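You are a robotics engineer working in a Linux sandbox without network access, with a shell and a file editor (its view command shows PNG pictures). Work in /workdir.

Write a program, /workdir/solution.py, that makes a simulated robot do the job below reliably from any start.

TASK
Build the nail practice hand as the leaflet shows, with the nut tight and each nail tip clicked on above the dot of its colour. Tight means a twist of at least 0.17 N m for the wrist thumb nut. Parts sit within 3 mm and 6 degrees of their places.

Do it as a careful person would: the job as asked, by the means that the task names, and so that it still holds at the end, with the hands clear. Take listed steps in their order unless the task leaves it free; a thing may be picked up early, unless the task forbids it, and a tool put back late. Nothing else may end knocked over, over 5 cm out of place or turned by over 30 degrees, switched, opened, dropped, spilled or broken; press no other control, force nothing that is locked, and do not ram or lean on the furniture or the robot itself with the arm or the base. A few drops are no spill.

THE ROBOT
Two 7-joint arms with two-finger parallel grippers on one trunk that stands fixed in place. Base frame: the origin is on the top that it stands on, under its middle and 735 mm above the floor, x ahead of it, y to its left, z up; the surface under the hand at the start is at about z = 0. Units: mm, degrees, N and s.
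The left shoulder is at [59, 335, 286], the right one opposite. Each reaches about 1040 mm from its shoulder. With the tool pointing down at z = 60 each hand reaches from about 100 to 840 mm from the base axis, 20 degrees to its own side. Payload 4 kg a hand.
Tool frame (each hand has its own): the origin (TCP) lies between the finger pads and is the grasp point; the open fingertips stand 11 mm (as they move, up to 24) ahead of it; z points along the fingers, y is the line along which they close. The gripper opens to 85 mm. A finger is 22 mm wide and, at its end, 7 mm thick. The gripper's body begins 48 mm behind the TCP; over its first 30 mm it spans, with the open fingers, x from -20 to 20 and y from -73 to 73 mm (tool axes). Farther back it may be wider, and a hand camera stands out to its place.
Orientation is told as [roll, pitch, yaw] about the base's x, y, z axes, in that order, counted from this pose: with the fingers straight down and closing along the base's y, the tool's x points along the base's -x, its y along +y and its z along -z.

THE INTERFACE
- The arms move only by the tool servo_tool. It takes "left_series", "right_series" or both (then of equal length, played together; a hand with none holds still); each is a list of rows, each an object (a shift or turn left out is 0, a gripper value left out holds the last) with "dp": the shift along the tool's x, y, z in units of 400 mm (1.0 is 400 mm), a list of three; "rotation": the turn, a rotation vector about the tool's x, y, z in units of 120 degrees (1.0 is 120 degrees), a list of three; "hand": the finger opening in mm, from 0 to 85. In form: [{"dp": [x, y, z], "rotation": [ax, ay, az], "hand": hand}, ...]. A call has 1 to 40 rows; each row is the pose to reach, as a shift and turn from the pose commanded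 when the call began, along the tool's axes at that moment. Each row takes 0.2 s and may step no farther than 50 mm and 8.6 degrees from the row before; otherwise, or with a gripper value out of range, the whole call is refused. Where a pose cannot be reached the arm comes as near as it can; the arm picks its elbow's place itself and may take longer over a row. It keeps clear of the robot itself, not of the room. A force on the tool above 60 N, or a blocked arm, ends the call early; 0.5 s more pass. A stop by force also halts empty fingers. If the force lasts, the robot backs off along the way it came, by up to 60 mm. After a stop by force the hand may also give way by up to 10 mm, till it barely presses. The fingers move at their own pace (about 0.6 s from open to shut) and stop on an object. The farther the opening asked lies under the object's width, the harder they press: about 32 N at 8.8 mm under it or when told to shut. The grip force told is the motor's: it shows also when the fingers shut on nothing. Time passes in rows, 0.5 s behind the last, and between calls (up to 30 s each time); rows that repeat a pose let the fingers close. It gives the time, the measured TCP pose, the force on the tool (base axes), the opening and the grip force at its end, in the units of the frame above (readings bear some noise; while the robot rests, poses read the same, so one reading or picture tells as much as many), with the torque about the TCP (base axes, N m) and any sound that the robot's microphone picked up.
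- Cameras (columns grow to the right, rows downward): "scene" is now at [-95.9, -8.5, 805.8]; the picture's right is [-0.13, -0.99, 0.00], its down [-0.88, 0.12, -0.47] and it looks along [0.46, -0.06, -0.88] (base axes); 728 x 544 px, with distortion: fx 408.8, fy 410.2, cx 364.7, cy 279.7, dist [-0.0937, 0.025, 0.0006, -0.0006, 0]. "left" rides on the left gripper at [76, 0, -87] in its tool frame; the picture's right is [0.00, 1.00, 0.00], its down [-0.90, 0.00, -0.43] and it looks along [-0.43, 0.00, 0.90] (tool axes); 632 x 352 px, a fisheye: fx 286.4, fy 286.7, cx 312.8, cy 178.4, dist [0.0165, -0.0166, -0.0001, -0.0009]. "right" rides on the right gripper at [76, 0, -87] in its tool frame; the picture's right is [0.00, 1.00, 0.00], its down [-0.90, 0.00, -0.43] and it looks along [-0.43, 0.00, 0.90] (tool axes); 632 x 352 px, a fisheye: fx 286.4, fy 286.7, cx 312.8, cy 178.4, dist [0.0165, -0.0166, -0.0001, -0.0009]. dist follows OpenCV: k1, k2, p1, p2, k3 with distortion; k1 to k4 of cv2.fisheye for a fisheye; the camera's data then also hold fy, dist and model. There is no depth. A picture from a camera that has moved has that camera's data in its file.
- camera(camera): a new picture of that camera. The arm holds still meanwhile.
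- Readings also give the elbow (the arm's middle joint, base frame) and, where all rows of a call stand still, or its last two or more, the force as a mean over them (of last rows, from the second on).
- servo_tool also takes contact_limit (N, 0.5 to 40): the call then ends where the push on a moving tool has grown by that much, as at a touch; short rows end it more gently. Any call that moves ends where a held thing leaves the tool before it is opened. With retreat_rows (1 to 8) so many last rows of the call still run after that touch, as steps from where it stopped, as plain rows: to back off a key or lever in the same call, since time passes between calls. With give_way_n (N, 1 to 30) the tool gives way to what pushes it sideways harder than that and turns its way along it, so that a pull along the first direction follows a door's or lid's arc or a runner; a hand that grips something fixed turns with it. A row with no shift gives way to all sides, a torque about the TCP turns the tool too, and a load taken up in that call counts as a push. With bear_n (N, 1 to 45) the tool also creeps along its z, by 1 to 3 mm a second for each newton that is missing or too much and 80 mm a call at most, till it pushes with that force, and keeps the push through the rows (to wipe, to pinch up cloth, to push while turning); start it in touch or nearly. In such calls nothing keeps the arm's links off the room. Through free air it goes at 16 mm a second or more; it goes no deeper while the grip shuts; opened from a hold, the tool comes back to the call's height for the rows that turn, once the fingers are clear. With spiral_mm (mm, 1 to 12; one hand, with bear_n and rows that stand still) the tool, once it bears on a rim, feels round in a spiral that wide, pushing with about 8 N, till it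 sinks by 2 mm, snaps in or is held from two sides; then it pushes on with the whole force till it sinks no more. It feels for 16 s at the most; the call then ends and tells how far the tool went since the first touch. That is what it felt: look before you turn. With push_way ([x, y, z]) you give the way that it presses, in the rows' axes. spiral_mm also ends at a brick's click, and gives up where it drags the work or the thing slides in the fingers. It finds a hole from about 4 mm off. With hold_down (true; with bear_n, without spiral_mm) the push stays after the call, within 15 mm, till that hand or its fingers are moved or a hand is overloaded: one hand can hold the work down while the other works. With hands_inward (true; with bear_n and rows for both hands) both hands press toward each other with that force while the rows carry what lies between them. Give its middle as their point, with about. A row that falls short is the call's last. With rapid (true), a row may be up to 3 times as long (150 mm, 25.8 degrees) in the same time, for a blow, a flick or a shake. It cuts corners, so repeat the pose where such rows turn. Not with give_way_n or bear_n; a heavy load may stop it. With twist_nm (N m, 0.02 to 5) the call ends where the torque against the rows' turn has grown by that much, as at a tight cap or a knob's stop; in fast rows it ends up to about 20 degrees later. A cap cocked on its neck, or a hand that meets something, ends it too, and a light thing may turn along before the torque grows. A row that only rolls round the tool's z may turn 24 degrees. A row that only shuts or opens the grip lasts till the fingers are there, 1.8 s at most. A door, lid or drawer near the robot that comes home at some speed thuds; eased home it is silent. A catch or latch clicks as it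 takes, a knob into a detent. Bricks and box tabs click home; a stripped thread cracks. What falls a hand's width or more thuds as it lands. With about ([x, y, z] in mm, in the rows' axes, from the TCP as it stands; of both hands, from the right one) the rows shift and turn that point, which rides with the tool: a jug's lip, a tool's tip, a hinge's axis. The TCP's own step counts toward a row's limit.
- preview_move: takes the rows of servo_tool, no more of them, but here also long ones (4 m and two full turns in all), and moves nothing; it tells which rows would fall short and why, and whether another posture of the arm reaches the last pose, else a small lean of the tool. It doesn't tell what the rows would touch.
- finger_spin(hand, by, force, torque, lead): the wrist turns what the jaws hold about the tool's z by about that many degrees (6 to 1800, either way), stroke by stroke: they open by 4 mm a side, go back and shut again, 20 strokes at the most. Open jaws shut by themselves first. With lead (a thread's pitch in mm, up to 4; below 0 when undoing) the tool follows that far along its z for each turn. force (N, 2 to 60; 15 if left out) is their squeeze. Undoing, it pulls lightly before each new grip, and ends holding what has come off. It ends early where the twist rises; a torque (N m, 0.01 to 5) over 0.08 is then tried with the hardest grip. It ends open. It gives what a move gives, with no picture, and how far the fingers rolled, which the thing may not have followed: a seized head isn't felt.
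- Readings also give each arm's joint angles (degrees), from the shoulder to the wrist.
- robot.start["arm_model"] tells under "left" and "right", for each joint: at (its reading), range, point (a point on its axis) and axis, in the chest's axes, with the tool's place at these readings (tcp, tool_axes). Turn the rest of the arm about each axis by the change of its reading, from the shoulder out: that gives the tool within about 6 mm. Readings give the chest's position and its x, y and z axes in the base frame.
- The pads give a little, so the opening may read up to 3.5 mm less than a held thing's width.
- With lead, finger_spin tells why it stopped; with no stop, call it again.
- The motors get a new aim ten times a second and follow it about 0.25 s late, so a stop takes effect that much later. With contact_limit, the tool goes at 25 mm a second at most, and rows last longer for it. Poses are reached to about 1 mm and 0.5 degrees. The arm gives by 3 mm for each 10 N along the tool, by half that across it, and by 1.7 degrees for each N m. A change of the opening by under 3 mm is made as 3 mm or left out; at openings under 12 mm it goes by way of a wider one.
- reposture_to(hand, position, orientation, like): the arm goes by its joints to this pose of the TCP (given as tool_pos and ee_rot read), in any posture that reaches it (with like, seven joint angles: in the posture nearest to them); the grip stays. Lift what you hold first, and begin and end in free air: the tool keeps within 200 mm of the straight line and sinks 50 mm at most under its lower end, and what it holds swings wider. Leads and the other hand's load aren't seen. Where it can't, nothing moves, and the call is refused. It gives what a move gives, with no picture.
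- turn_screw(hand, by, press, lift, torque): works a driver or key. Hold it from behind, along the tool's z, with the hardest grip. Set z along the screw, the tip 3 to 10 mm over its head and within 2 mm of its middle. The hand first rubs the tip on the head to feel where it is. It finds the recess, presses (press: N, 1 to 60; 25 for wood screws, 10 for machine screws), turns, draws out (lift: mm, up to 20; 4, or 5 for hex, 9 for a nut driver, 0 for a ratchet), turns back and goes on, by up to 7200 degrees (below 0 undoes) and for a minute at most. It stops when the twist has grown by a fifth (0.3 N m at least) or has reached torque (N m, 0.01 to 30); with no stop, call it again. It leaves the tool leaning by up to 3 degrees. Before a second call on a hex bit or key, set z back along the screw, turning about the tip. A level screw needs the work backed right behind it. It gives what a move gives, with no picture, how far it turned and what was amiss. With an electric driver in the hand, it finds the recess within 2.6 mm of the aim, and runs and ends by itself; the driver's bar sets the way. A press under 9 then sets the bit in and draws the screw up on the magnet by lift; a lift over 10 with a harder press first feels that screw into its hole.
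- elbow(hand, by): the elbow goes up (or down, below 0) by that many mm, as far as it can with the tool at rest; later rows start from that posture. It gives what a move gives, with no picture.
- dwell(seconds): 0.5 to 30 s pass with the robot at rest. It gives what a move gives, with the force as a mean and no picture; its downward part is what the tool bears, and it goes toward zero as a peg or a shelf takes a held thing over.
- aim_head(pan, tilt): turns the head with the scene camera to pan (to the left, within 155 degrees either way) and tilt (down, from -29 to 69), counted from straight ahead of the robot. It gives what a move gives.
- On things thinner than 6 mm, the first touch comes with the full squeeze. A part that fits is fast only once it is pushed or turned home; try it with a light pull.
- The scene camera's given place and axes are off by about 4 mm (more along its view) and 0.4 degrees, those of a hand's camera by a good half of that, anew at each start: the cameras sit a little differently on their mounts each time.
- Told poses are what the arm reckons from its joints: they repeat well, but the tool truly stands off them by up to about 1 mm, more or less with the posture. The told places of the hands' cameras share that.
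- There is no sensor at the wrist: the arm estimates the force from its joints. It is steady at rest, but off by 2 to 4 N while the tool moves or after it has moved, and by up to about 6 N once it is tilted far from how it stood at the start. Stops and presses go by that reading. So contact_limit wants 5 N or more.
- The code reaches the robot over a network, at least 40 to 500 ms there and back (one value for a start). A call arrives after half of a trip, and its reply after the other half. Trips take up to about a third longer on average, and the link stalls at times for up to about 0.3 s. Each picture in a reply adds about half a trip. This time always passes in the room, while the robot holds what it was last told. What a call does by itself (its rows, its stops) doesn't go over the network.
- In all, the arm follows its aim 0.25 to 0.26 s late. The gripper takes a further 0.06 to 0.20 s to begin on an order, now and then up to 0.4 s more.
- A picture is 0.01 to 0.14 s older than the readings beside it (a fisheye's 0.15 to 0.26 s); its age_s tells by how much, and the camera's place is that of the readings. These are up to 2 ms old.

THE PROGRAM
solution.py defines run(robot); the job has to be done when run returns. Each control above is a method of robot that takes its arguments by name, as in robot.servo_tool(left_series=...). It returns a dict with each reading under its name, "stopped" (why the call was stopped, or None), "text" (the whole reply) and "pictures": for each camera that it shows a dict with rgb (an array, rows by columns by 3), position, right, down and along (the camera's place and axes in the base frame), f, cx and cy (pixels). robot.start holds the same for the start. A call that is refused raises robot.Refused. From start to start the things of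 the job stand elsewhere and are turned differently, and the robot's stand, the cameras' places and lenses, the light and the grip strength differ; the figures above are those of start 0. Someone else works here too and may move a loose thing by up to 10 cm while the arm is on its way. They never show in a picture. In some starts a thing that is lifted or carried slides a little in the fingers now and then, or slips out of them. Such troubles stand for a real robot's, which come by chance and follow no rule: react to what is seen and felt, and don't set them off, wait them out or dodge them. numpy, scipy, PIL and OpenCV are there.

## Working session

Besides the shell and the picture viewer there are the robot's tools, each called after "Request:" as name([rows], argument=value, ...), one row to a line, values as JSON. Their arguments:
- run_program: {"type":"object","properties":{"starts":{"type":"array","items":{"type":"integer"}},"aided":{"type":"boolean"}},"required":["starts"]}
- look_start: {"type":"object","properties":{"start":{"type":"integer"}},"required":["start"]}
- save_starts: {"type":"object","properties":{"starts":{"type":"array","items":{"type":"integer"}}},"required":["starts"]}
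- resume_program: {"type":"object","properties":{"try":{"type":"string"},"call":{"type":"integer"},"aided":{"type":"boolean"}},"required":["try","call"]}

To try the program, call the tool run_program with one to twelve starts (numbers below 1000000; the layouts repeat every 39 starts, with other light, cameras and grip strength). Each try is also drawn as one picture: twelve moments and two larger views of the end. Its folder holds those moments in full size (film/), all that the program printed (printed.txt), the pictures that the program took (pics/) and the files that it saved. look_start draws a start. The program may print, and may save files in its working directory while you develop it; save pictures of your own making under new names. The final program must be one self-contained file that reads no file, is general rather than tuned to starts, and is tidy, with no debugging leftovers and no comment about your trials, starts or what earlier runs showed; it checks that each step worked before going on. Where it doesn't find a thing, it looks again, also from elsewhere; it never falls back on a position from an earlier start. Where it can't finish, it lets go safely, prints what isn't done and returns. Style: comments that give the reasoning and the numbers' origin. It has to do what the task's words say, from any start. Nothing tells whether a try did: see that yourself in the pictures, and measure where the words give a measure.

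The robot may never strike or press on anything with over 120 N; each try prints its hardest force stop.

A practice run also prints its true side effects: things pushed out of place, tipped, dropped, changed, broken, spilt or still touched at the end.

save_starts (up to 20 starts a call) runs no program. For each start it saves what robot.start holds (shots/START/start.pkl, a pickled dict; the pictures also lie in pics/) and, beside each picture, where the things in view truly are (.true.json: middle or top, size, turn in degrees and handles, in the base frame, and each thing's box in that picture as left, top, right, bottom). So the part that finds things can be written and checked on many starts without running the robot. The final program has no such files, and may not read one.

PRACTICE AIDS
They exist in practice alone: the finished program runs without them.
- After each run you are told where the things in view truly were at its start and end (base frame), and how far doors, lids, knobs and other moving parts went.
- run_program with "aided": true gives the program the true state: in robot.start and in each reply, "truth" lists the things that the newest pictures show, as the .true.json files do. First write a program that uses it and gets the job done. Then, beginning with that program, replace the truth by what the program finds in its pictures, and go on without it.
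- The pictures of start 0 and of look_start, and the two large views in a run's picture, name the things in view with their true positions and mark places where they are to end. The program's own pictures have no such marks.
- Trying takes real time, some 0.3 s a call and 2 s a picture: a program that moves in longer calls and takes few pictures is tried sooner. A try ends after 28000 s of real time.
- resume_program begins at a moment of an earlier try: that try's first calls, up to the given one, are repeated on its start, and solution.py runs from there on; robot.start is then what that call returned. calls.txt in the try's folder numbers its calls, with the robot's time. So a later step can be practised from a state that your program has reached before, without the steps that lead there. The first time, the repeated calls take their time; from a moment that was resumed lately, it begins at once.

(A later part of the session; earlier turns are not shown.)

```bash
cd /workdir; cat src/75_mount.py src/80_job.py
```

```text
# --------------------------------------------------------------------------
# Putting the parts on
# --------------------------------------------------------------------------
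NUT_LEAD_IN = 6.5  # a nut that is only set on the stud stands this much over its seat
PINCH_PUSH, PINCH_SINK = 26.0, 2.0  # a tip clicks within 1 mm; with more it is sliding up between the pads
NUT_TWIST = 0.24  # N m: the 0.17 asked for, and room for the error of the wrist's estimate


def seats_for(tips):
    """All seats in the leaflet's order; `tips` are the kinds of tip from the thumb to the little finger."""
    holes, middle = np.c_[PIN_HOLES[::-1], (0, 0)], np.zeros((1, 3))
    palm = Seat("palm", PALM_ON_REST, None, holes, STUD_TOP - REST_TOP)
    fingers = [Seat(kind, PALM_ON_REST * flat(*peg, LEDGE, direction) * flat(*-ring_of(kind)), palm,
                    np.array([ring_of(kind), tenon_of(kind)]), PEG_TOP - LEDGE) for kind, peg, direction, _ in DIGITS]
    back = Seat("back", PALM_ON_REST.raised(BLOCK_TOP), None, holes, STUD_TOP - REST_TOP - BLOCK_TOP)
    nut = Seat("nut", back.pose * flat(*PIN_HOLES[1], BACK_TOP), back, middle, back.depth - BACK_TOP)
    nails = [Seat(tip, finger.pose * flat(0, tenon_of(finger.kind)[1] - SOCKET, NAIL_BED), finger, middle, 3.0)
             for tip, finger in zip(tips, fingers)]
    # The jaws need room beside a finger, so those that have the least between their neighbours go first.
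    return [palm, *(fingers[k] for k in (4, 1, 0, 3, 2)), back, nut, *nails]


def sight_seat(cell, arm, hover, seat):
    """(true pose of the seat, last picture). The hand ends at `hover`."""
    pictures = cell.two_views(arm, hover, (cell.rest * seat.pose).out(seat.focus))
    rest = cell.confirm_rest(pictures)
    target = rest * seat.pose
    if seat.base:  # on their pins and in their cradles the parts have about a millimetre of play
        base, anchor = rest * seat.base.pose, target.out(seat.focus[0])
        found = cell.measure(pictures, seat.base, base, level_spread(1.5, turn=2.0), reach=4)
        print("  base", seat.base.kind, base.step_to(found.pose), f"{found.match:.2f} {found.seen:.2f}", tru(seat.base.kind, base.p), show(found.pose))  # DEV
        if found.match < 0.35:
            raise Trouble(f"the {seat.base.kind} is not in its place")
        target = target.shifted(found.pose.out(base.into(anchor)) - anchor)
    if seat.kind == "nut":  # it has the least play of all
        stud = fit(pictures, SHAPES["stud"], target, level_spread(1.5, 0.05, 0.05), reach=2.5)
        print("  stud", target.step_to(stud.pose)[:2], f"{stud.match:.2f} {stud.seen:.2f}")  # DEV
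        target = stud.pose if stud.match > 0.5 else target
    return target, pictures[-1]


def aim_at(cell, arm, seat):
    """Hover over the seat, and find the tool pose that puts the held part there."""
    target = cell.rest * seat.pose
    target, picture = sight_seat(cell, arm, levelled(target, CARRY_HEIGHT) * arm.held.pose.inverse(), seat)
    if in_hand(arm, picture) < 0.3:
        raise Trouble(f"the {seat.kind} has shifted in the jaws")
    return target * arm.held.pose.inverse()


def offsets_round(radius):
    """Sideways offsets to try in turn when a part misses its peg."""
    return [np.zeros(3)] + [radius * ring * toward(angle + 45 * ring) for ring in (1, 2) for angle in (0, 180, 90, 270)]


def set_on(cell, arm, seat):
    """Lower the held part onto its pins, peg or stud, and let go."""
    proud = NUT_LEAD_IN + 1 if seat.kind == "nut" else 0.0
    for offset in [np.zeros(3)] + offsets_round(1.1):
        tool = aim_at(cell, arm, seat).shifted(offset)
        arm.line(tool.raised(seat.depth + 4), rest=1)
        free = arm.force  # DEV
        short = lower(arm, tool.raised(proud - 2.5)) - 2.5
        print("  down", round(short, 1), tool.step_to(arm.pose), arm.force - free, arm.reading("ft_torque"))  # DEV
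        if short < 1.8:
            let_go(arm, 7.0)
            return withdraw(arm)
        arm.line(arm.aim.raised(seat.depth + 6))
    raise Trouble(f"the {seat.kind} doesn't go on")


def set_on_back(cell, part, holds, seat):
    """Carry the back with both hands, and steer it down over the stud and the guide pin by sight."""
    clamp = Clamp(cell, part, holds)
    hover = carry_poses(part.pose, cell.rest * seat.pose)[-1] * holds[0].tool
    target = sight_seat(cell, holds[0].arm, hover, seat)[0]  # first, for the back will hide the pins
    clamp.take()
    start = clamp.frame

    def steer(height, offset):
        """Gives how much higher the back ends than it should."""
        clamp.move(levelled(target.shifted(offset), height) * clamp.sight()[0].inverse() * clamp.frame, step=3.0)
        return clamp.sight()[0].p[2] - height

    try:
        clamp.carry(target)
        cell.confirm_rest([clamp.sight()[1]])
        for offset in offsets_round(1.3)[:5]:
            steer(CARRY_HEIGHT - 4, offset)
            # The jaws end level with the back's underside, so it drops the last 4 mm onto the palm.
            if all(steer(height, offset) < 3.5 for height in (STUD_TOP - 7, GUIDE_TOP - 5)):
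                return clamp.open()
            clamp.move(clamp.frame.raised(CARRY_HEIGHT - clamp.frame.p[2]), step=6.0)
        raise Trouble("the back doesn't go onto its pins")
    except Trouble:
        clamp.put_back(start)
        raise


def find_tenon(cell, arm, tool, along):
    """Touch the finger here and there till the held tip sinks over the tenon. Gives whether it has.

    Sunk it stands about 0.5 mm over `tool`, and on the tenon's top 1.7 mm more. Differences of height are felt
    much better than heights are seen, so the first touch misses on purpose.
    """
    snaps, heights = cell.snaps, []
    for offset in [3.5 * along, *offsets_round(1.2), 3.5 * along]:
        arm.line(tool.shifted(offset).raised(6), rest=2)
        free = arm.force  # DEV
        arm.line(tool.shifted(offset).raised(min(np.median(heights) - 3.3, -1) if heights else 0), step=2.0, rest=2, pressing=True)
        touched = arm.pose
        heights.append(touched.p[2] - tool.p[2])
        print("  touch", tool.shifted(offset).step_to(arm.pose), arm.force - free, cell.snaps - snaps)  # DEV
        if cell.snaps > snaps or (heights[:-1] and heights[-1] < np.clip(max(heights) - 1.1, 1.1, 2.2)):
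            return True
        arm.line(touched.raised(6 - heights[-1]), rest=1)
        if cell.snaps > snaps:  # it clicked at the last moment, and would take the whole hand along
            arm.line(touched, rest=1, pressing=True)
            return True
    return False


def set_on_tip(cell, arm, seat):
    """Find the tenon with the tip's socket, push the tip home and let go."""
    snaps, tool = cell.snaps, aim_at(cell, arm, seat)
    unloaded = arm.force
    if not find_tenon(cell, arm, tool, (cell.rest * seat.pose).R[:, 1]):
        arm.held.pose, cell.taken_from = arm.held.pose * HALF_TURN, cell.taken_from * HALF_TURN
        arm.held.either_way = False
        raise Trouble(f"the {seat.kind} finds no tenon, and may be the wrong way round")
    if cell.snaps == snaps:
        push(cell, arm, unloaded, PINCH_PUSH, PINCH_SINK)
    let_go(arm, 7.0)
    withdraw(arm)
    seat.fast = cell.snaps > snaps


def bears_tip(picture, kind, pose):
    """A bare finger's end has much the outline of a nail tip, so the colour has to tell."""
    top = tip_colour(picture, pose)
    if kind != "white tip":
        return colour_gaps(top)[kind] < 1.25
    skin = np.median(picture.colours(picture.pixels(pose.out(circle(0, 22, 2, 2.5, 8)))[None])[0], 0)
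    top, skin = ((colour - colour.mean()) / colour.max() for colour in (top, skin))
    return np.linalg.norm(top - skin) > 0.5 * np.linalg.norm(skin)


def sits(cell, seat, pictures):
    """The part's true pose if it is seen at its seat, else None."""
    pose = cell.confirm_rest(pictures) * seat.pose
    heights = (0, NUT_LEAD_IN) if seat.kind == "nut" else (0, 5) if seat.kind == "back" else (0,)
    found = best_of(cell.measure(pictures, seat, pose.raised(height), level_spread(2, 1.5, 3), reach=3) for height in heights)
    if seat.kind in TIPS:  # till it has clicked, it can turn by some 10 degrees on its tenon
        found = cell.measure(pictures, seat, found.pose, level_spread(1.5, 1.0, 10), reach=2.5)
    print("  sits", seat.kind, pose.step_to(found.pose), f"{found.match:.2f} {found.seen:.2f}", tru(seat.kind, found.pose.p), "wanted", show(pose), seat.kind in TIPS and bears_tip(pictures[-1], seat.kind, found.pose))  # DEV
    if found.match < 0.42 or differ(found.pose, pose, *((6, 20) if seat.kind in TIPS else (3, 6))):
        return None
    return found.pose if seat.kind not in TIPS or bears_tip(pictures[-1], seat.kind, found.pose) else None


def approach_seated(cell, seat, holds, opening):
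    """Hover over a part that is on its seat, with the easiest of the holds. Gives (that hold, the part's true pose)."""
    pose = cell.rest * seat.pose
    holds = usable(cell, seat, pose, holds, margin=0.3)
    if not holds:
        raise Trouble(f"no arm gets at the {seat.kind} on the hand")
    hold = holds[0]
    pose = sits(cell, seat, cell.two_views(hold.arm, (pose * hold.tool).raised(HOVER), pose.out(seat.focus), opening))
    if pose is None:
        raise Trouble(f"the {seat.kind} is not on its seat")
    return hold, levelled(pose)


def tighten(cell, seat):
    """Spin the nut down its 6 turns of thread, 1 mm each, till the twist is reached."""
    hold, pose = approach_seated(cell, seat, [hold for hold in pinches(cell, "nut") if hold.mounts], 35.0)
    arm, tool = hold.arm, pose * hold.tool
    if lower(arm, tool) > 1.5:
        raise Trouble("the jaws don't get down beside the nut")
    for _ in range(6):
        reply = arm.command("finger_spin", by=1800, force=20, torque=NUT_TWIST, lead=1.0)
        print("  spin", arm.pose.p, arm.force, tool.p)  # DEV
        if reply["stopped"]:
            break
    arm.set_jaws(max(arm.opening, 32))
    withdraw(arm)
    pose = sits(cell, seat, [cell.photo(arm)])
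    if "torque asked for" not in (reply["stopped"] or "") or pose is None or pose.p[2] > seat.pose.p[2] + 3:
        raise Trouble(f"the nut is not tight: {reply['stopped']}")


def set_on_anew(cell, seat):
    """Take a tip off its finger again, and set it on once more."""
    hold, pose = approach_seated(cell, seat, [hold for hold in pinches(cell, seat.kind) if hold.mounts], 23.0)
    if lower(hold.arm, pose * hold.tool) > 1.5:
        raise Trouble(f"the jaws don't get down beside the {seat.kind}")
    cell.built.remove(seat)
    cell.loose.append(Part(seat.kind, pose, either_way=False))
    grasp(cell, cell.loose[-1], hold)
    set_on_tip(cell, hold.arm, seat)
    cell.built.append(seat)


def press_home(cell, seat):
    """Press a tip that has not clicked in the jaws; a push fit takes 45 N at the most."""
    for tries_left in (2, 1, 0):
        hold, pose = approach_seated(cell, seat, presses(cell, seat.kind), 0.0)
        if not (tries_left and differ(pose, cell.rest * seat.pose, 2.5, 3.5)):
            break
        set_on_anew(cell, seat)  # for it would click on as askew as it sits
        if seat.fast:
            return
    snaps = cell.snaps
    arm, tool = hold.arm, pose * hold.tool
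    lower(arm, tool.raised(4))
    push(cell, arm, arm.force, 46.0)
    arm.line(tool.raised(HOVER), step=10.0, rest=1)
    if cell.snaps == snaps:
        raise Trouble(f"the {seat.kind} doesn't click on")


# --------------------------------------------------------------------------
# The job
# --------------------------------------------------------------------------
MOST_TROUBLES, MOST_ROUNDS = 7, 25  # for one part


def prepare(cell):
    """Find the large things, calibrate the hands' cameras on the rest, and read its dots."""
    for arm in cell.arms:  # nothing is known of the table yet, so go straight up first
        arm.line(arm.pose.raised(max(PARK_HEIGHT - arm.pose.p[2], 0)))
    for attempts_left in (3, 2, 1, 0):
        try:
            survey(cell)
            cell.seats = seats_for(read_dots(cell, [picture for arm in cell.arms for picture in calibrate(cell, arm)]))
            return
        except Trouble as trouble:
            if not attempts_left:
                raise
            print(f"Looking again: {trouble}.")


def next_move(cell, seat):
    """The next thing to do toward filling this seat."""
    if not cell.stock_taken:  # all parts have to be known, for the jaws must keep clear of them
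        for tray in cell.trays:
            glance(cell, tray.pose.p, 270)
        search(cell, KIT, (250,))
        cell.stock_taken = True
    search(cell, [seat.kind], (250, 180))
    parts = sorted((part for part in cell.loose if part.kind == seat.kind), key=lambda part: -part.score)
    if not parts:
        cell.mirages.clear()
        raise Trouble(f"the {seat.kind} is not to be found")
    errands = [Errand(cell, part, seat.pose) for part in parts[:cell.wanted()[seat.kind]]]
    for margin in (2.0, 1.0, 0.3):
        moves = [move for errand in errands if (move := errand.next_move(margin))]
        if moves:
            return min(moves, key=lambda move: move.how != "mount")
    # Other parts may be in the way: take the nearest one elsewhere.
    place = parts[0].pose.p
    for other in sorted(cell.loose, key=lambda part: np.linalg.norm(part.pose.p - place))[1:5]:
        its_seat = next(each for each in cell.seats if each.kind == other.kind)
        if np.linalg.norm(other.pose.p - place) < 280 and (move := Errand(cell, other, its_seat.pose).stopover(1.0, place)):
            return move
    cell.forget(parts[0])
    raise Trouble(f"no arm gets hold of the {seat.kind}")


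def carry_out(cell, move, seat):
    part, hold = move.part, move.holds[0]
    print(f"-- {move.how} {part.kind}", [(h.arm.side, np.round(heading_and_lean(part.pose * h.tool)).tolist()) for h in move.holds], move.goal and show(move.goal), len(REC.log))  # DEV
    if move.how == "slide":
        return slide(cell, part, hold, move.goal)
    if part.kind == "back":
        set_on_back(cell, part, move.holds, seat)
    else:
        pick(cell, part, hold)
        if move.how == "carry":
            return put_down(cell, hold.arm, move.goal)
        if part.overturned:
            return turn_over(cell, hold.arm)
        (set_on_tip if part.kind in TIPS else set_on)(cell, hold.arm, seat)
    cell.built.append(seat)
    if sits(cell, seat, [cell.photo(hold.arm)]) is None:
        raise Trouble(f"the {seat.kind} is not seen on its seat")


def free_hands(cell):
    """Put back what is held, or else set it down on the spot, and lift the hands clear."""
    for arm in cell.arms:
        if arm.held:
            try:
                put_down(cell, arm, cell.taken_from)
            except Trouble as trouble:
                print(f"Letting go here: {trouble}.")
        if arm.held:
            lower(arm, arm.pose.raised(-150))
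            cell.last_seen[arm.held.kind] = let_go(arm, 8.0).pose.p
        if arm.lowest(arm.pose, arm.opening) < CARRY_HEIGHT:
            if arm.reading("gripper_force") > 5:
                arm.set_jaws(min(arm.opening + 8, WIDE_OPEN))
            withdraw(arm, 50)


def inspect(cell, seat):
    """Whether the part is on its seat, seen from close by with empty hands."""
    picture = cell.look_at((cell.rest * seat.pose).p, 160)
    return picture is not None and sits(cell, seat, [picture]) is not None


def recover(cell, seat):
    """After a trouble: empty the hands, find the rest again, and see whether the part is on or not."""
    free_hands(cell)
    for attempts_left in (2, 1, 0):
        try:
            survey(cell)
            picture = cell.look_at(cell.rest.p + REST_TOP * UP, 230)
            if picture:
                cell.check_rest([picture])
            break
        except Trouble as trouble:
            if not attempts_left:
                raise Lost(trouble) from None
    if seat in cell.built:
        cell.built.remove(seat)
    if inspect(cell, seat):
        cell.built.append(seat)
    cell.upset = False


def install(cell, seat):
    """Fetch a part, put it on and fasten it, however many tries that takes within reason."""
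    troubles = 0
    for arm in cell.arms:
        arm.setbacks.clear()
    for _ in range(MOST_ROUNDS):
        try:
            if cell.upset:
                recover(cell, seat)
            if seat not in cell.built:
                carry_out(cell, next_move(cell, seat), seat)
            if seat in cell.built:
                if not seat.fast and seat.kind in ("nut", *TIPS):
                    (tighten if seat.kind == "nut" else press_home)(cell, seat)
                seat.fast = True
                return
        except Lost:
            raise
        except Outdated as news:
            print(f"Planning anew: {news}.")
        except Trouble as trouble:
            print(f"Trying again: {trouble}.")
            for arm in cell.arms:
                arm.setbacks.append(arm.aim.R)
            troubles, cell.upset = troubles + 1, True
            if troubles == MOST_TROUBLES:
                break
    raise Trouble(f"the {seat.kind} could not be put on")


def stand_clear(cell):
    try:
        free_hands(cell)
        for arm in cell.arms:
            arm.park()
    except Trouble as trouble:
        print(f"The arms stay where they are: {trouble}.")


def run(robot):
    cell = Cell(robot)
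    try:
        prepare(cell)
        for seat in cell.seats:
            print("==", seat.kind, len(REC.log))  # DEV
            try:
                install(cell, seat)
            except Trouble as trouble:
                if seat.kind not in TIPS or isinstance(trouble, Lost):  # no later step needs a tip
                    raise
                print(f"Going on without it: {trouble}.")
    except Trouble as trouble:
        print(f"Stopping: {trouble}.")
    stand_clear(cell)
    left = [seat.kind for seat in cell.seats if not (seat.fast and seat in cell.built)] if cell.seats else KIT
    print(f"Not done: {', '.join(left)}." if left else "The hand is built, its nut tight and all tips clicked on.")
```

```bash
cd /workdir; cat src/20_vision.py; cat dev/drops.py; cat mk.sh mkr.sh dev/resume.py
```

```text
# --------------------------------------------------------------------------
# Seeing: pictures, and fitting a known shape to the edges in them
# --------------------------------------------------------------------------
OWN = (0, 0, 0)  # as a tint: whatever tells the piece's own colour from its surroundings
ANY = (1, 1, 1)  # as a tint: any change from the surroundings, for a white thing on white with shaded sides


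class Solid:
    """A convex piece of a thing, given by points; a flat one is a mark on a face (a hole, a dot).

    `tint` holds the weights of red, green and blue whose sum rises on stepping into its outline;
    pieces of one tint merge into one outline. Without a tint it only hides what lies behind it.
    """

    def __init__(self, points, tint=None, weight=1.0):
        self.points, self.tint, self.weight = np.array(points, float), tint, weight
        self.planes = None
        if np.ptp(self.points[:, 2]) > 0:
            hull = ConvexHull(self.points)
            self.points, self.planes = self.points[hull.vertices], np.unique(hull.equations.round(6), axis=0)
        self.low, self.high = self.points.min(0), self.points.max(0)

    def distance(self, points):
        """Below zero inside; rather too small off the corners."""
        return (points @ self.planes[:, :3].T + self.planes[:, 3]).max(1)

    def rim(self, eye, spacing):
        """Points along the outline as seen from `eye`, and the outline's outward normals in space."""
        rays = self.points - eye
        axis = rays.mean(0) / np.linalg.norm(rays.mean(0))
        across = np.cross(axis, np.eye(3)[np.argmin(np.abs(axis))])
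        seen = (rays @ np.stack([across, np.cross(axis, across)], 1)) / (rays @ axis)[:, None]
        corners = self.points[cv2.convexHull(np.float32(1000 * seen), returnPoints=False)[:, 0]]
        sides = np.roll(corners, -1, 0) - corners
        normals = np.cross(sides, corners - eye)
        lengths = np.linalg.norm(normals, axis=1)
        normals /= lengths[:, None] + 1e-9
        normals *= np.sign(np.sum(normals * (corners - self.points.mean(0))))
        ends = np.cumsum(lengths) / np.linalg.norm(rays.mean(0))
        count = max(int(ends[-1] / spacing), 12)
        along = (np.arange(count) + 0.5) * ends[-1] / count
        k = np.searchsorted(ends, along)
        share = 1 - (ends[k] - along) / np.diff(ends, prepend=0)[k]
        return corners[k] + share[:, None] * sides[k], normals[k]

    def crossed(self, eye, points, behind=False, margin=0.0):
        """Whether it lies between the eye and each point; with `behind`, anywhere on that line of sight."""
        if self.planes is None:
            return np.zeros(len(points), bool)
        height = self.planes[:, :3] @ eye + self.planes[:, 3] - margin
        slope = (points - eye) @ self.planes[:, :3].T
        cuts = -height / np.where(np.abs(slope) < 1e-9, 1e-9, slope)
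        enters = np.where(slope < 0, cuts, 0).max(1)
        leaves = np.where(slope >= 0, cuts, np.inf).min(1)
        return (enters < leaves) & (behind | (enters < 1 - (1.0 + 2 * margin) / np.linalg.norm(points - eye, axis=1)))


def circle(x, y, z, radius, count=24):
    return np.array([(x, y, z) + radius * toward(angle) for angle in np.arange(count) * 360 / count])


def prism(outline, bottom, top):
    return np.array([(x, y, z) for x, y, *_ in outline for z in (bottom, top)])


def oblong(x, y, width, length, corner=0.0):
    """Outline of a rectangle with rounded corners."""
    arcs = np.array([toward(angle)[:2] for angle in range(9, 360, 18)])
    return (x, y) + corner * arcs + np.sign(arcs) * (width / 2 - corner, length / 2 - corner)


def jaw_solids(opening):
    """The jaws as the hand camera sees them, in the tool frame."""
    tip, inner = fingertip_reach(opening), opening / 2
    pad = [(x, inner + y, tip - z) for x in (-11, 11) for y, z in ((0, 0), (7.5, 0), (0, 39), (13, 39))]
    link = [(x, y, z) for x in (-19, 19) for y, z in
            ((inner + 2, tip - 40), (inner + 30, tip - 48), (8, -85), (70, -85))]
    return [Solid(np.array(points) * (1, side, 1)) for points in (pad, link) for side in (1, -1)]


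class Picture:
    """A picture with its camera. `blinds` are (pose, solids) of things known to block the view."""

    def __init__(self, data, mount=np.zeros(6), blinds=()):
        self.rgb, self.blinds = np.float32(data["rgb"]), list(blinds)
        self.focal, self.centre = np.array([data["f"], data["fy"]]), np.array([data["cx"], data["cy"]])
        self.bend, self.fisheye = np.array(data["dist"]), data["model"] == "fisheye"
        axes = Rotation.from_matrix(np.array([data["right"], data["down"], data["along"]]).T)
        self.told = Pose(data["position"], axes.as_matrix())
        self.remount(mount)

    def remount(self, mount):
        self.camera = self.told * flat(0, 0, 0).nudged(mount)

    def behind(self, blinds):
        """The same picture with more things in the way."""
        twin = copy.copy(self)
        twin.blinds = self.blinds + list(blinds)
        return twin

    def without(self, solids):
        """The same picture, for looking at a thing that is among its blinds."""
        twin = copy.copy(self)
        twin.blinds = [blind for blind in self.blinds if blind[1] is not solids]
        return twin

    def pixels(self, points):
        q = self.camera.into(points)
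        off_axis = np.hypot(q[..., 0], q[..., 1]) + 1e-9
        angle = np.minimum(np.arctan2(off_axis, q[..., 2]), 1.3)
        if self.fisheye:
            radius = angle * np.polyval(np.r_[self.bend[::-1], 1], angle ** 2)
        else:  # the tangential terms shift by under a pixel and are left out
            radius = np.tan(angle) * np.polyval(np.r_[self.bend[[4, 1, 0]], 1], np.minimum(np.tan(angle) ** 2, 2))
        return q[..., :2] * (radius / off_axis)[..., None] * self.focal + self.centre

    def colours(self, pixels):
        """Colours at a two-dimensional array of pixel places."""
        return cv2.remap(self.rgb, np.float32(pixels), None, cv2.INTER_LINEAR, borderMode=cv2.BORDER_REPLICATE)

    def frames(self, pixels, margin=3):
        inside = ((pixels > margin) & (pixels < np.array(self.rgb.shape[1::-1]) - 1 - margin)).all(-1)
        if self.fisheye:  # black beyond the lens's circle
            inside &= np.linalg.norm(pixels - self.centre, axis=-1) < 308 - margin
        return inside

    def shows(self, points, margin=1.5):
        clear = self.frames(self.pixels(points))
        for pose, solids in self.blinds:
            for solid in solids:
                clear &= ~solid.crossed(pose.into(self.camera.p), pose.into(points), margin=margin)
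        return clear

    def scale_at(self, point):
        """Millimetres a pixel."""
        return np.linalg.norm(point - self.camera.p) / self.focal[0]


class TopView:
    """A picture laid out on a level square: x along the columns, y along the rows."""

    def __init__(self, picture, centre, size, step):
        self.step, self.corner = step, np.array(centre, float) - (size / 2, size / 2, 0)
        count = int(size / step) + 1
        pixels = picture.pixels(self.place(np.stack(np.meshgrid(np.arange(count), np.arange(count)), -1)))
        self.rgb = picture.colours(pixels)
        coarse = np.arange(0, count + 5, 6)  # hidden parts are found on a coarser grid, to save time
        places = self.place(np.stack(np.meshgrid(coarse, coarse), -1))
        shown = picture.shows(places.reshape(-1, 3)).reshape(places.shape[:2])
        self.shown = np.kron(shown, np.ones((6, 6), bool))[3:count + 3, 3:count + 3] & picture.frames(pixels)

    def place(self, cells):
        cells = np.asarray(cells, float)
        return self.corner + self.step * np.concatenate([cells, 0 * cells[..., :1]], -1)

    def cell(self, points):
        return (np.asarray(points)[..., :2] - self.corner[:2]) / self.step

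    def blurred(self, image, width):
        return cv2.GaussianBlur(np.float32(image), (0, 0), width / self.step)


@dataclass
class Edges:
    """Points of a shape's outline and the edges found next to them in one picture."""
    picture: Picture
    points: np.ndarray  # in the shape's frame
    found: np.ndarray  # pixels
    normals: np.ndarray  # outward, in the picture
    weights: np.ndarray  # 0 where there is no edge
    pieces: np.ndarray  # which solid each point belongs to
    hidden: int  # how many more points are out of sight

    def misses(self, pose):
        return np.sum((self.picture.pixels(pose.out(self.points)) - self.found) * self.normals, 1)


def find_edges(picture, solids, pose, reach):
    """Look up to `reach` pixels to both sides of the outline for a step in each piece's tint."""
    eye, scale = pose.into(picture.camera.p), picture.scale_at(pose.p)
    points, outward, pieces = [], [], []
    for k, solid in enumerate(solids):
        if solid.tint is not None:
            rim, normals = solid.rim(eye, max(3 * scale, np.ptp(solid.points) / 25))
            free = np.ones(len(rim), bool)
            for other in solids:
                if other is not solid:
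                    merges = other.tint == solid.tint
                    free &= ~other.crossed(eye, rim + merges * scale * normals, behind=merges)
            points.append(rim[free])
            outward.append(normals[free])
            pieces += [k] * free.sum()
    points, outward, pieces = np.vstack(points), np.vstack(outward), np.array(pieces, int)
    shown = picture.shows(pose.out(points), margin=1.0 + scale)
    points, outward, pieces = points[shown], outward[shown], pieces[shown]
    if len(points) < 6:
        return None
    pixels = picture.pixels(pose.out(points))
    normals = picture.pixels(pose.out(points + 0.1 * outward)) - pixels
    normals /= np.linalg.norm(normals, axis=1, keepdims=True)
    offsets = np.arange(-round(reach) - 2, round(reach) + 2.1, 0.5)
    lines = pixels[:, None] + offsets[:, None] * normals[:, None]
    sideways = normals[:, None, ::-1] * (1, -1)
    colours = sum(picture.colours(lines + k * sideways) for k in (-1, 0, 1)) / 3
    tints = np.array([solids[k].tint for k in pieces], float)
    for k in set(pieces):
        if solids[k].tint == OWN:
            its = pieces == k
            inner = picture.pixels(pose.out((points[its] + solids[k].points.mean(0)) / 2))
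            contrast = np.median(picture.colours(inner[None])[0], 0) - colours[its, -3:].mean(1)
            contrast -= 0.94 * contrast.mean(1, keepdims=True)  # shade changes brightness more than hue
            tints[its] = contrast / (np.linalg.norm(contrast, axis=1, keepdims=True) + 0.5)
    signal = np.einsum("nsc,nc->ns", colours, tints)
    if solids[0].tint == ANY:
        change = colours - colours[:, -3:].mean(1, keepdims=True)
        change -= 0.85 * change.mean(2, keepdims=True)
        signal = 200 * np.log1p(np.linalg.norm(change, axis=2) / 30)
    fall = -2 * ndimage.gaussian_filter1d(signal, 1.5, order=1, mode="nearest")
    peaks = (fall >= np.roll(fall, 1, 1)) & (fall > np.roll(fall, -1, 1)) & (np.abs(offsets) <= reach + 1)
    liking = np.where(peaks, fall, 0) * np.exp(-0.5 * (offsets / reach) ** 2)
    k, n = np.clip(liking.argmax(1), 1, len(offsets) - 2), np.arange(len(points))
    before, peak, after = fall[n, k - 1], fall[n, k], fall[n, k + 1]
    place = offsets[k] + 0.25 * (after - before) / np.maximum(2 * peak - before - after, 1e-3)
    # Tints are scaled so that grain makes steps of about 1 a pixel, and clear edges 5 or more.
    weights = np.clip((peak - 1.5) / 4, 0, 1) * peaks[n, k] * [solids[k].weight for k in pieces]
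    return Edges(picture, points, pixels + place[:, None] * normals, normals, weights, pieces, int((~shown).sum()))


@dataclass
class Fit:
    pose: Pose
    match: float = 0.0  # share of the visible outline that lies on an edge, 0 to 1
    seen: float = 0.0  # share of the outline that is visible
    scatter: float = 1.0  # of the edges about the outline, in pixels
    edges: list = field(default_factory=list)


def fit(pictures, solids, guess, spread, reach=4.0, axes=np.eye(3)):
    """Shift and turn a shape until its outline lies on the edges of the pictures.

    `spread` tells how far it may be from the guess (3 shifts and 3 turns, along `axes`);
    `reach` (mm) how far from the outline edges are looked for at first.
    """
    # Bright colours bleed outward by up to a pixel, so each tint's outline may also swell as a whole.
    tints = sorted({solid.tint for solid in solids if solid.tint is not None})
    spread = np.r_[np.maximum(spread, 1e-3), [0.25] * len(tints)]

    def moved(step):
        return guess.nudged(np.r_[axes @ step[:3], axes @ step[3:6]])

    step = np.zeros(len(spread))
    for share in (1.0, 1.0, 0.6, 0.3, 0.0, 0.0):
        reaches = [max(share * reach / picture.scale_at(guess.p), 2.0) for picture in pictures]
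        sets = [find_edges(picture, solids, moved(step), r) for picture, r in zip(pictures, reaches)]
        sets = [edges for edges in sets if edges]
        if not sets:
            return Fit(guess)
        weights = np.concatenate([edges.weights for edges in sets])
        pieces = [solids[k] for edges in sets for k in edges.pieces]
        swells = np.array([6 + tints.index(piece.tint) for piece in pieces])

        def misses(step):
            pose = moved(step)
            return np.concatenate([edges.misses(pose) for edges in sets]) + step[swells]

        miss = misses(step)
        slopes = np.stack([misses(step + 0.05 * e) - miss for e in np.eye(len(step))], 1) / 0.05
        for _ in range(3):  # Gauss-Newton; an edge far from the others' consensus counts less and less
            trust = weights / (1 + (miss / (0.5 * max(reaches))) ** 2) ** 2
            step = step - np.linalg.solve((slopes.T * trust) @ slopes + np.diag(spread ** -2.0),
                                          (slopes.T * trust) @ miss + step / spread ** 2)
            miss = misses(step)
    return Fit(moved(step), match=weights @ np.exp(-0.5 * miss ** 2) / sum(piece.weight for piece in pieces),
               seen=len(pieces) / (len(pieces) + sum(edges.hidden for edges in sets)),
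               scatter=np.sqrt((weights @ np.minimum(miss ** 2, 0.5) + 0.5) / (weights.sum() + 1)), edges=sets)


# ---- dev experiment: drop fingers on the way, and record how they land ----
def _truth_of(kind, near):
    c=[t for t in REC.truth or [] if KIND.get(t['name'])==kind]
    return min(c,key=lambda t:np.linalg.norm(np.array(t['centre'])[:2]-near[:2])) if c else None
def _turn(cell, arm):
    def cost_of(tool):
        landing = circle(*tool.p[:2], TRAY_FLOOR + 4, 45)
        if cell.gap(landing) < 1.5: return np.inf
        return arm.discomfort(tool, 35.0) + np.linalg.norm(tool.p - arm.pose.p) / 30
    tools = [tool_pose(tray.pose.out((x, y, 0)), heading, -55) for tray in cell.trays[:1]
             for x in (-60, 0, 60) for y in (-50, 0, 50) for heading in range(0, 360, 30)]
    tool = min((tool.raised(TRAY_FLOOR + 2 - arm.lowest(tool, arm.grip)) for tool in tools), key=cost_of)
    cell.go(arm, tool.raised(HOVER)); lower(arm, tool); let_go(arm, 14.0); withdraw(arm); return tool.p
def run(robot):
    cell = Cell(robot); prepare(cell); install(cell, cell.seats[0])
    rng=np.random.default_rng(int(abs(robot.start['left_tool_pos'][0])*10))
    for n,seat in enumerate(cell.seats[1:6]):
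        for attempt in range(5):
            try:
                move=next_move(cell,seat)
                if move.how!='mount': carry_out(cell,move,seat);continue
                hold=move.holds[0];arm=hold.arm;mode='slip'
                if n==0 and attempt==0:
                    H=usable(cell,move.part,move.part.pose,[Hold(a,PINCHES[seat.kind][0].tool(h,65),PINCHES[seat.kind][0].width,0.0) for h in (90,-90) for a in cell.arms])
                    if H: hold=H[0];arm=hold.arm;mode='turn'
                pick(cell,move.part,hold)
                if mode=='turn': place=_turn(cell,arm)
                else:
                    cell.other_than(arm).park()
                    hover=levelled(cell.rest*seat.pose,CARRY_HEIGHT)*arm.held.pose.inverse()
                    above=hover.shifted((hover.p-hover.out(CAMERA_ON_TOOL))*(1,1,0)*rng.uniform(0,1))
                    rows=arm.route(above,arm.opening);rows=rows+[rows[-1]]*3
                    k=int(rng.uniform(0.35,1)*(len(rows)-3));print('rows',len(rows),k)
                    while k>14: arm.follow(rows[:12]);rows=rows[12:];k-=12
                    rows=rows[:k+5];R=arm.rows(rows)
                    for r in R[k:]: r['hand']=45.0
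                    arm.held=None;cell.call('servo_tool',**{arm.side+'_series':R});arm.aim=arm.pose;place=rows[min(k+1,len(rows)-1)].p
                place=place*(1,1,0)
                withdraw(arm,60);cell.look_at(place,260);t=_truth_of(seat.kind,place)
                print('DROP',mode,seat.kind,len(REC.log),place.round(),t and (t['centre'],t['yaw'],t['tilt'],t['foot_top_z']),'rest',cell.rest.into(t['centre']).round() if t else None)
                if t is None: break
                if t['tilt']>2 or t['foot_top_z'][0]>16:
                    c=np.array(t['centre'],float)
                    for s in ((35,0,0),(-35,0,0),(0,40,0)): cell.look_at(c+s,190)
                    break
                cell.loose.append(Part(seat.kind,tpose(t)))
            except Trouble as e:
                print('TROUBLE',e)
                try: free_hands(cell)
                except Trouble: pass
        else:
            try: install(cell,seat)
            except Trouble as e: print('TROUBLE',e)
#!/bin/bash
cd /workdir; ./build.sh src/[0-8]*.py dev/helpers.py dev/wrap.py
#!/bin/bash
# ./mkr.sh 'TODO=[..];UNFAST=[];SKIP=[]'
cd /workdir; echo "$1" > tmp/opts.py; ./build.sh src/[0-8]*.py dev/helpers.py dev/resume.py tmp/opts.py dev/wrap.py


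def prepare(cell):
    for arm in cell.arms:
        arm.line(arm.pose.raised(max(PARK_HEIGHT - arm.pose.p[2], 0))) if arm.pose.p[2] > 200 else arm.line(arm.pose.raised(100))
    cell.seats = seats_for(["red tip", "white tip", "pink tip", "purple tip", "teal tip"])
    cell.built = [s for s in cell.seats if s.kind not in TODO]
    for s in cell.built: s.fast = s.kind not in UNFAST
    cell.stock_taken = True
    survey(cell)
    for arm, m in zip(cell.arms, MOUNTS): arm.mount = np.array(m, float)
    cell.check_rest([cell.look_at(cell.rest.p + REST_TOP * UP, 230)])
    cell.seats = [s for s in cell.seats if s.kind not in SKIP]
```

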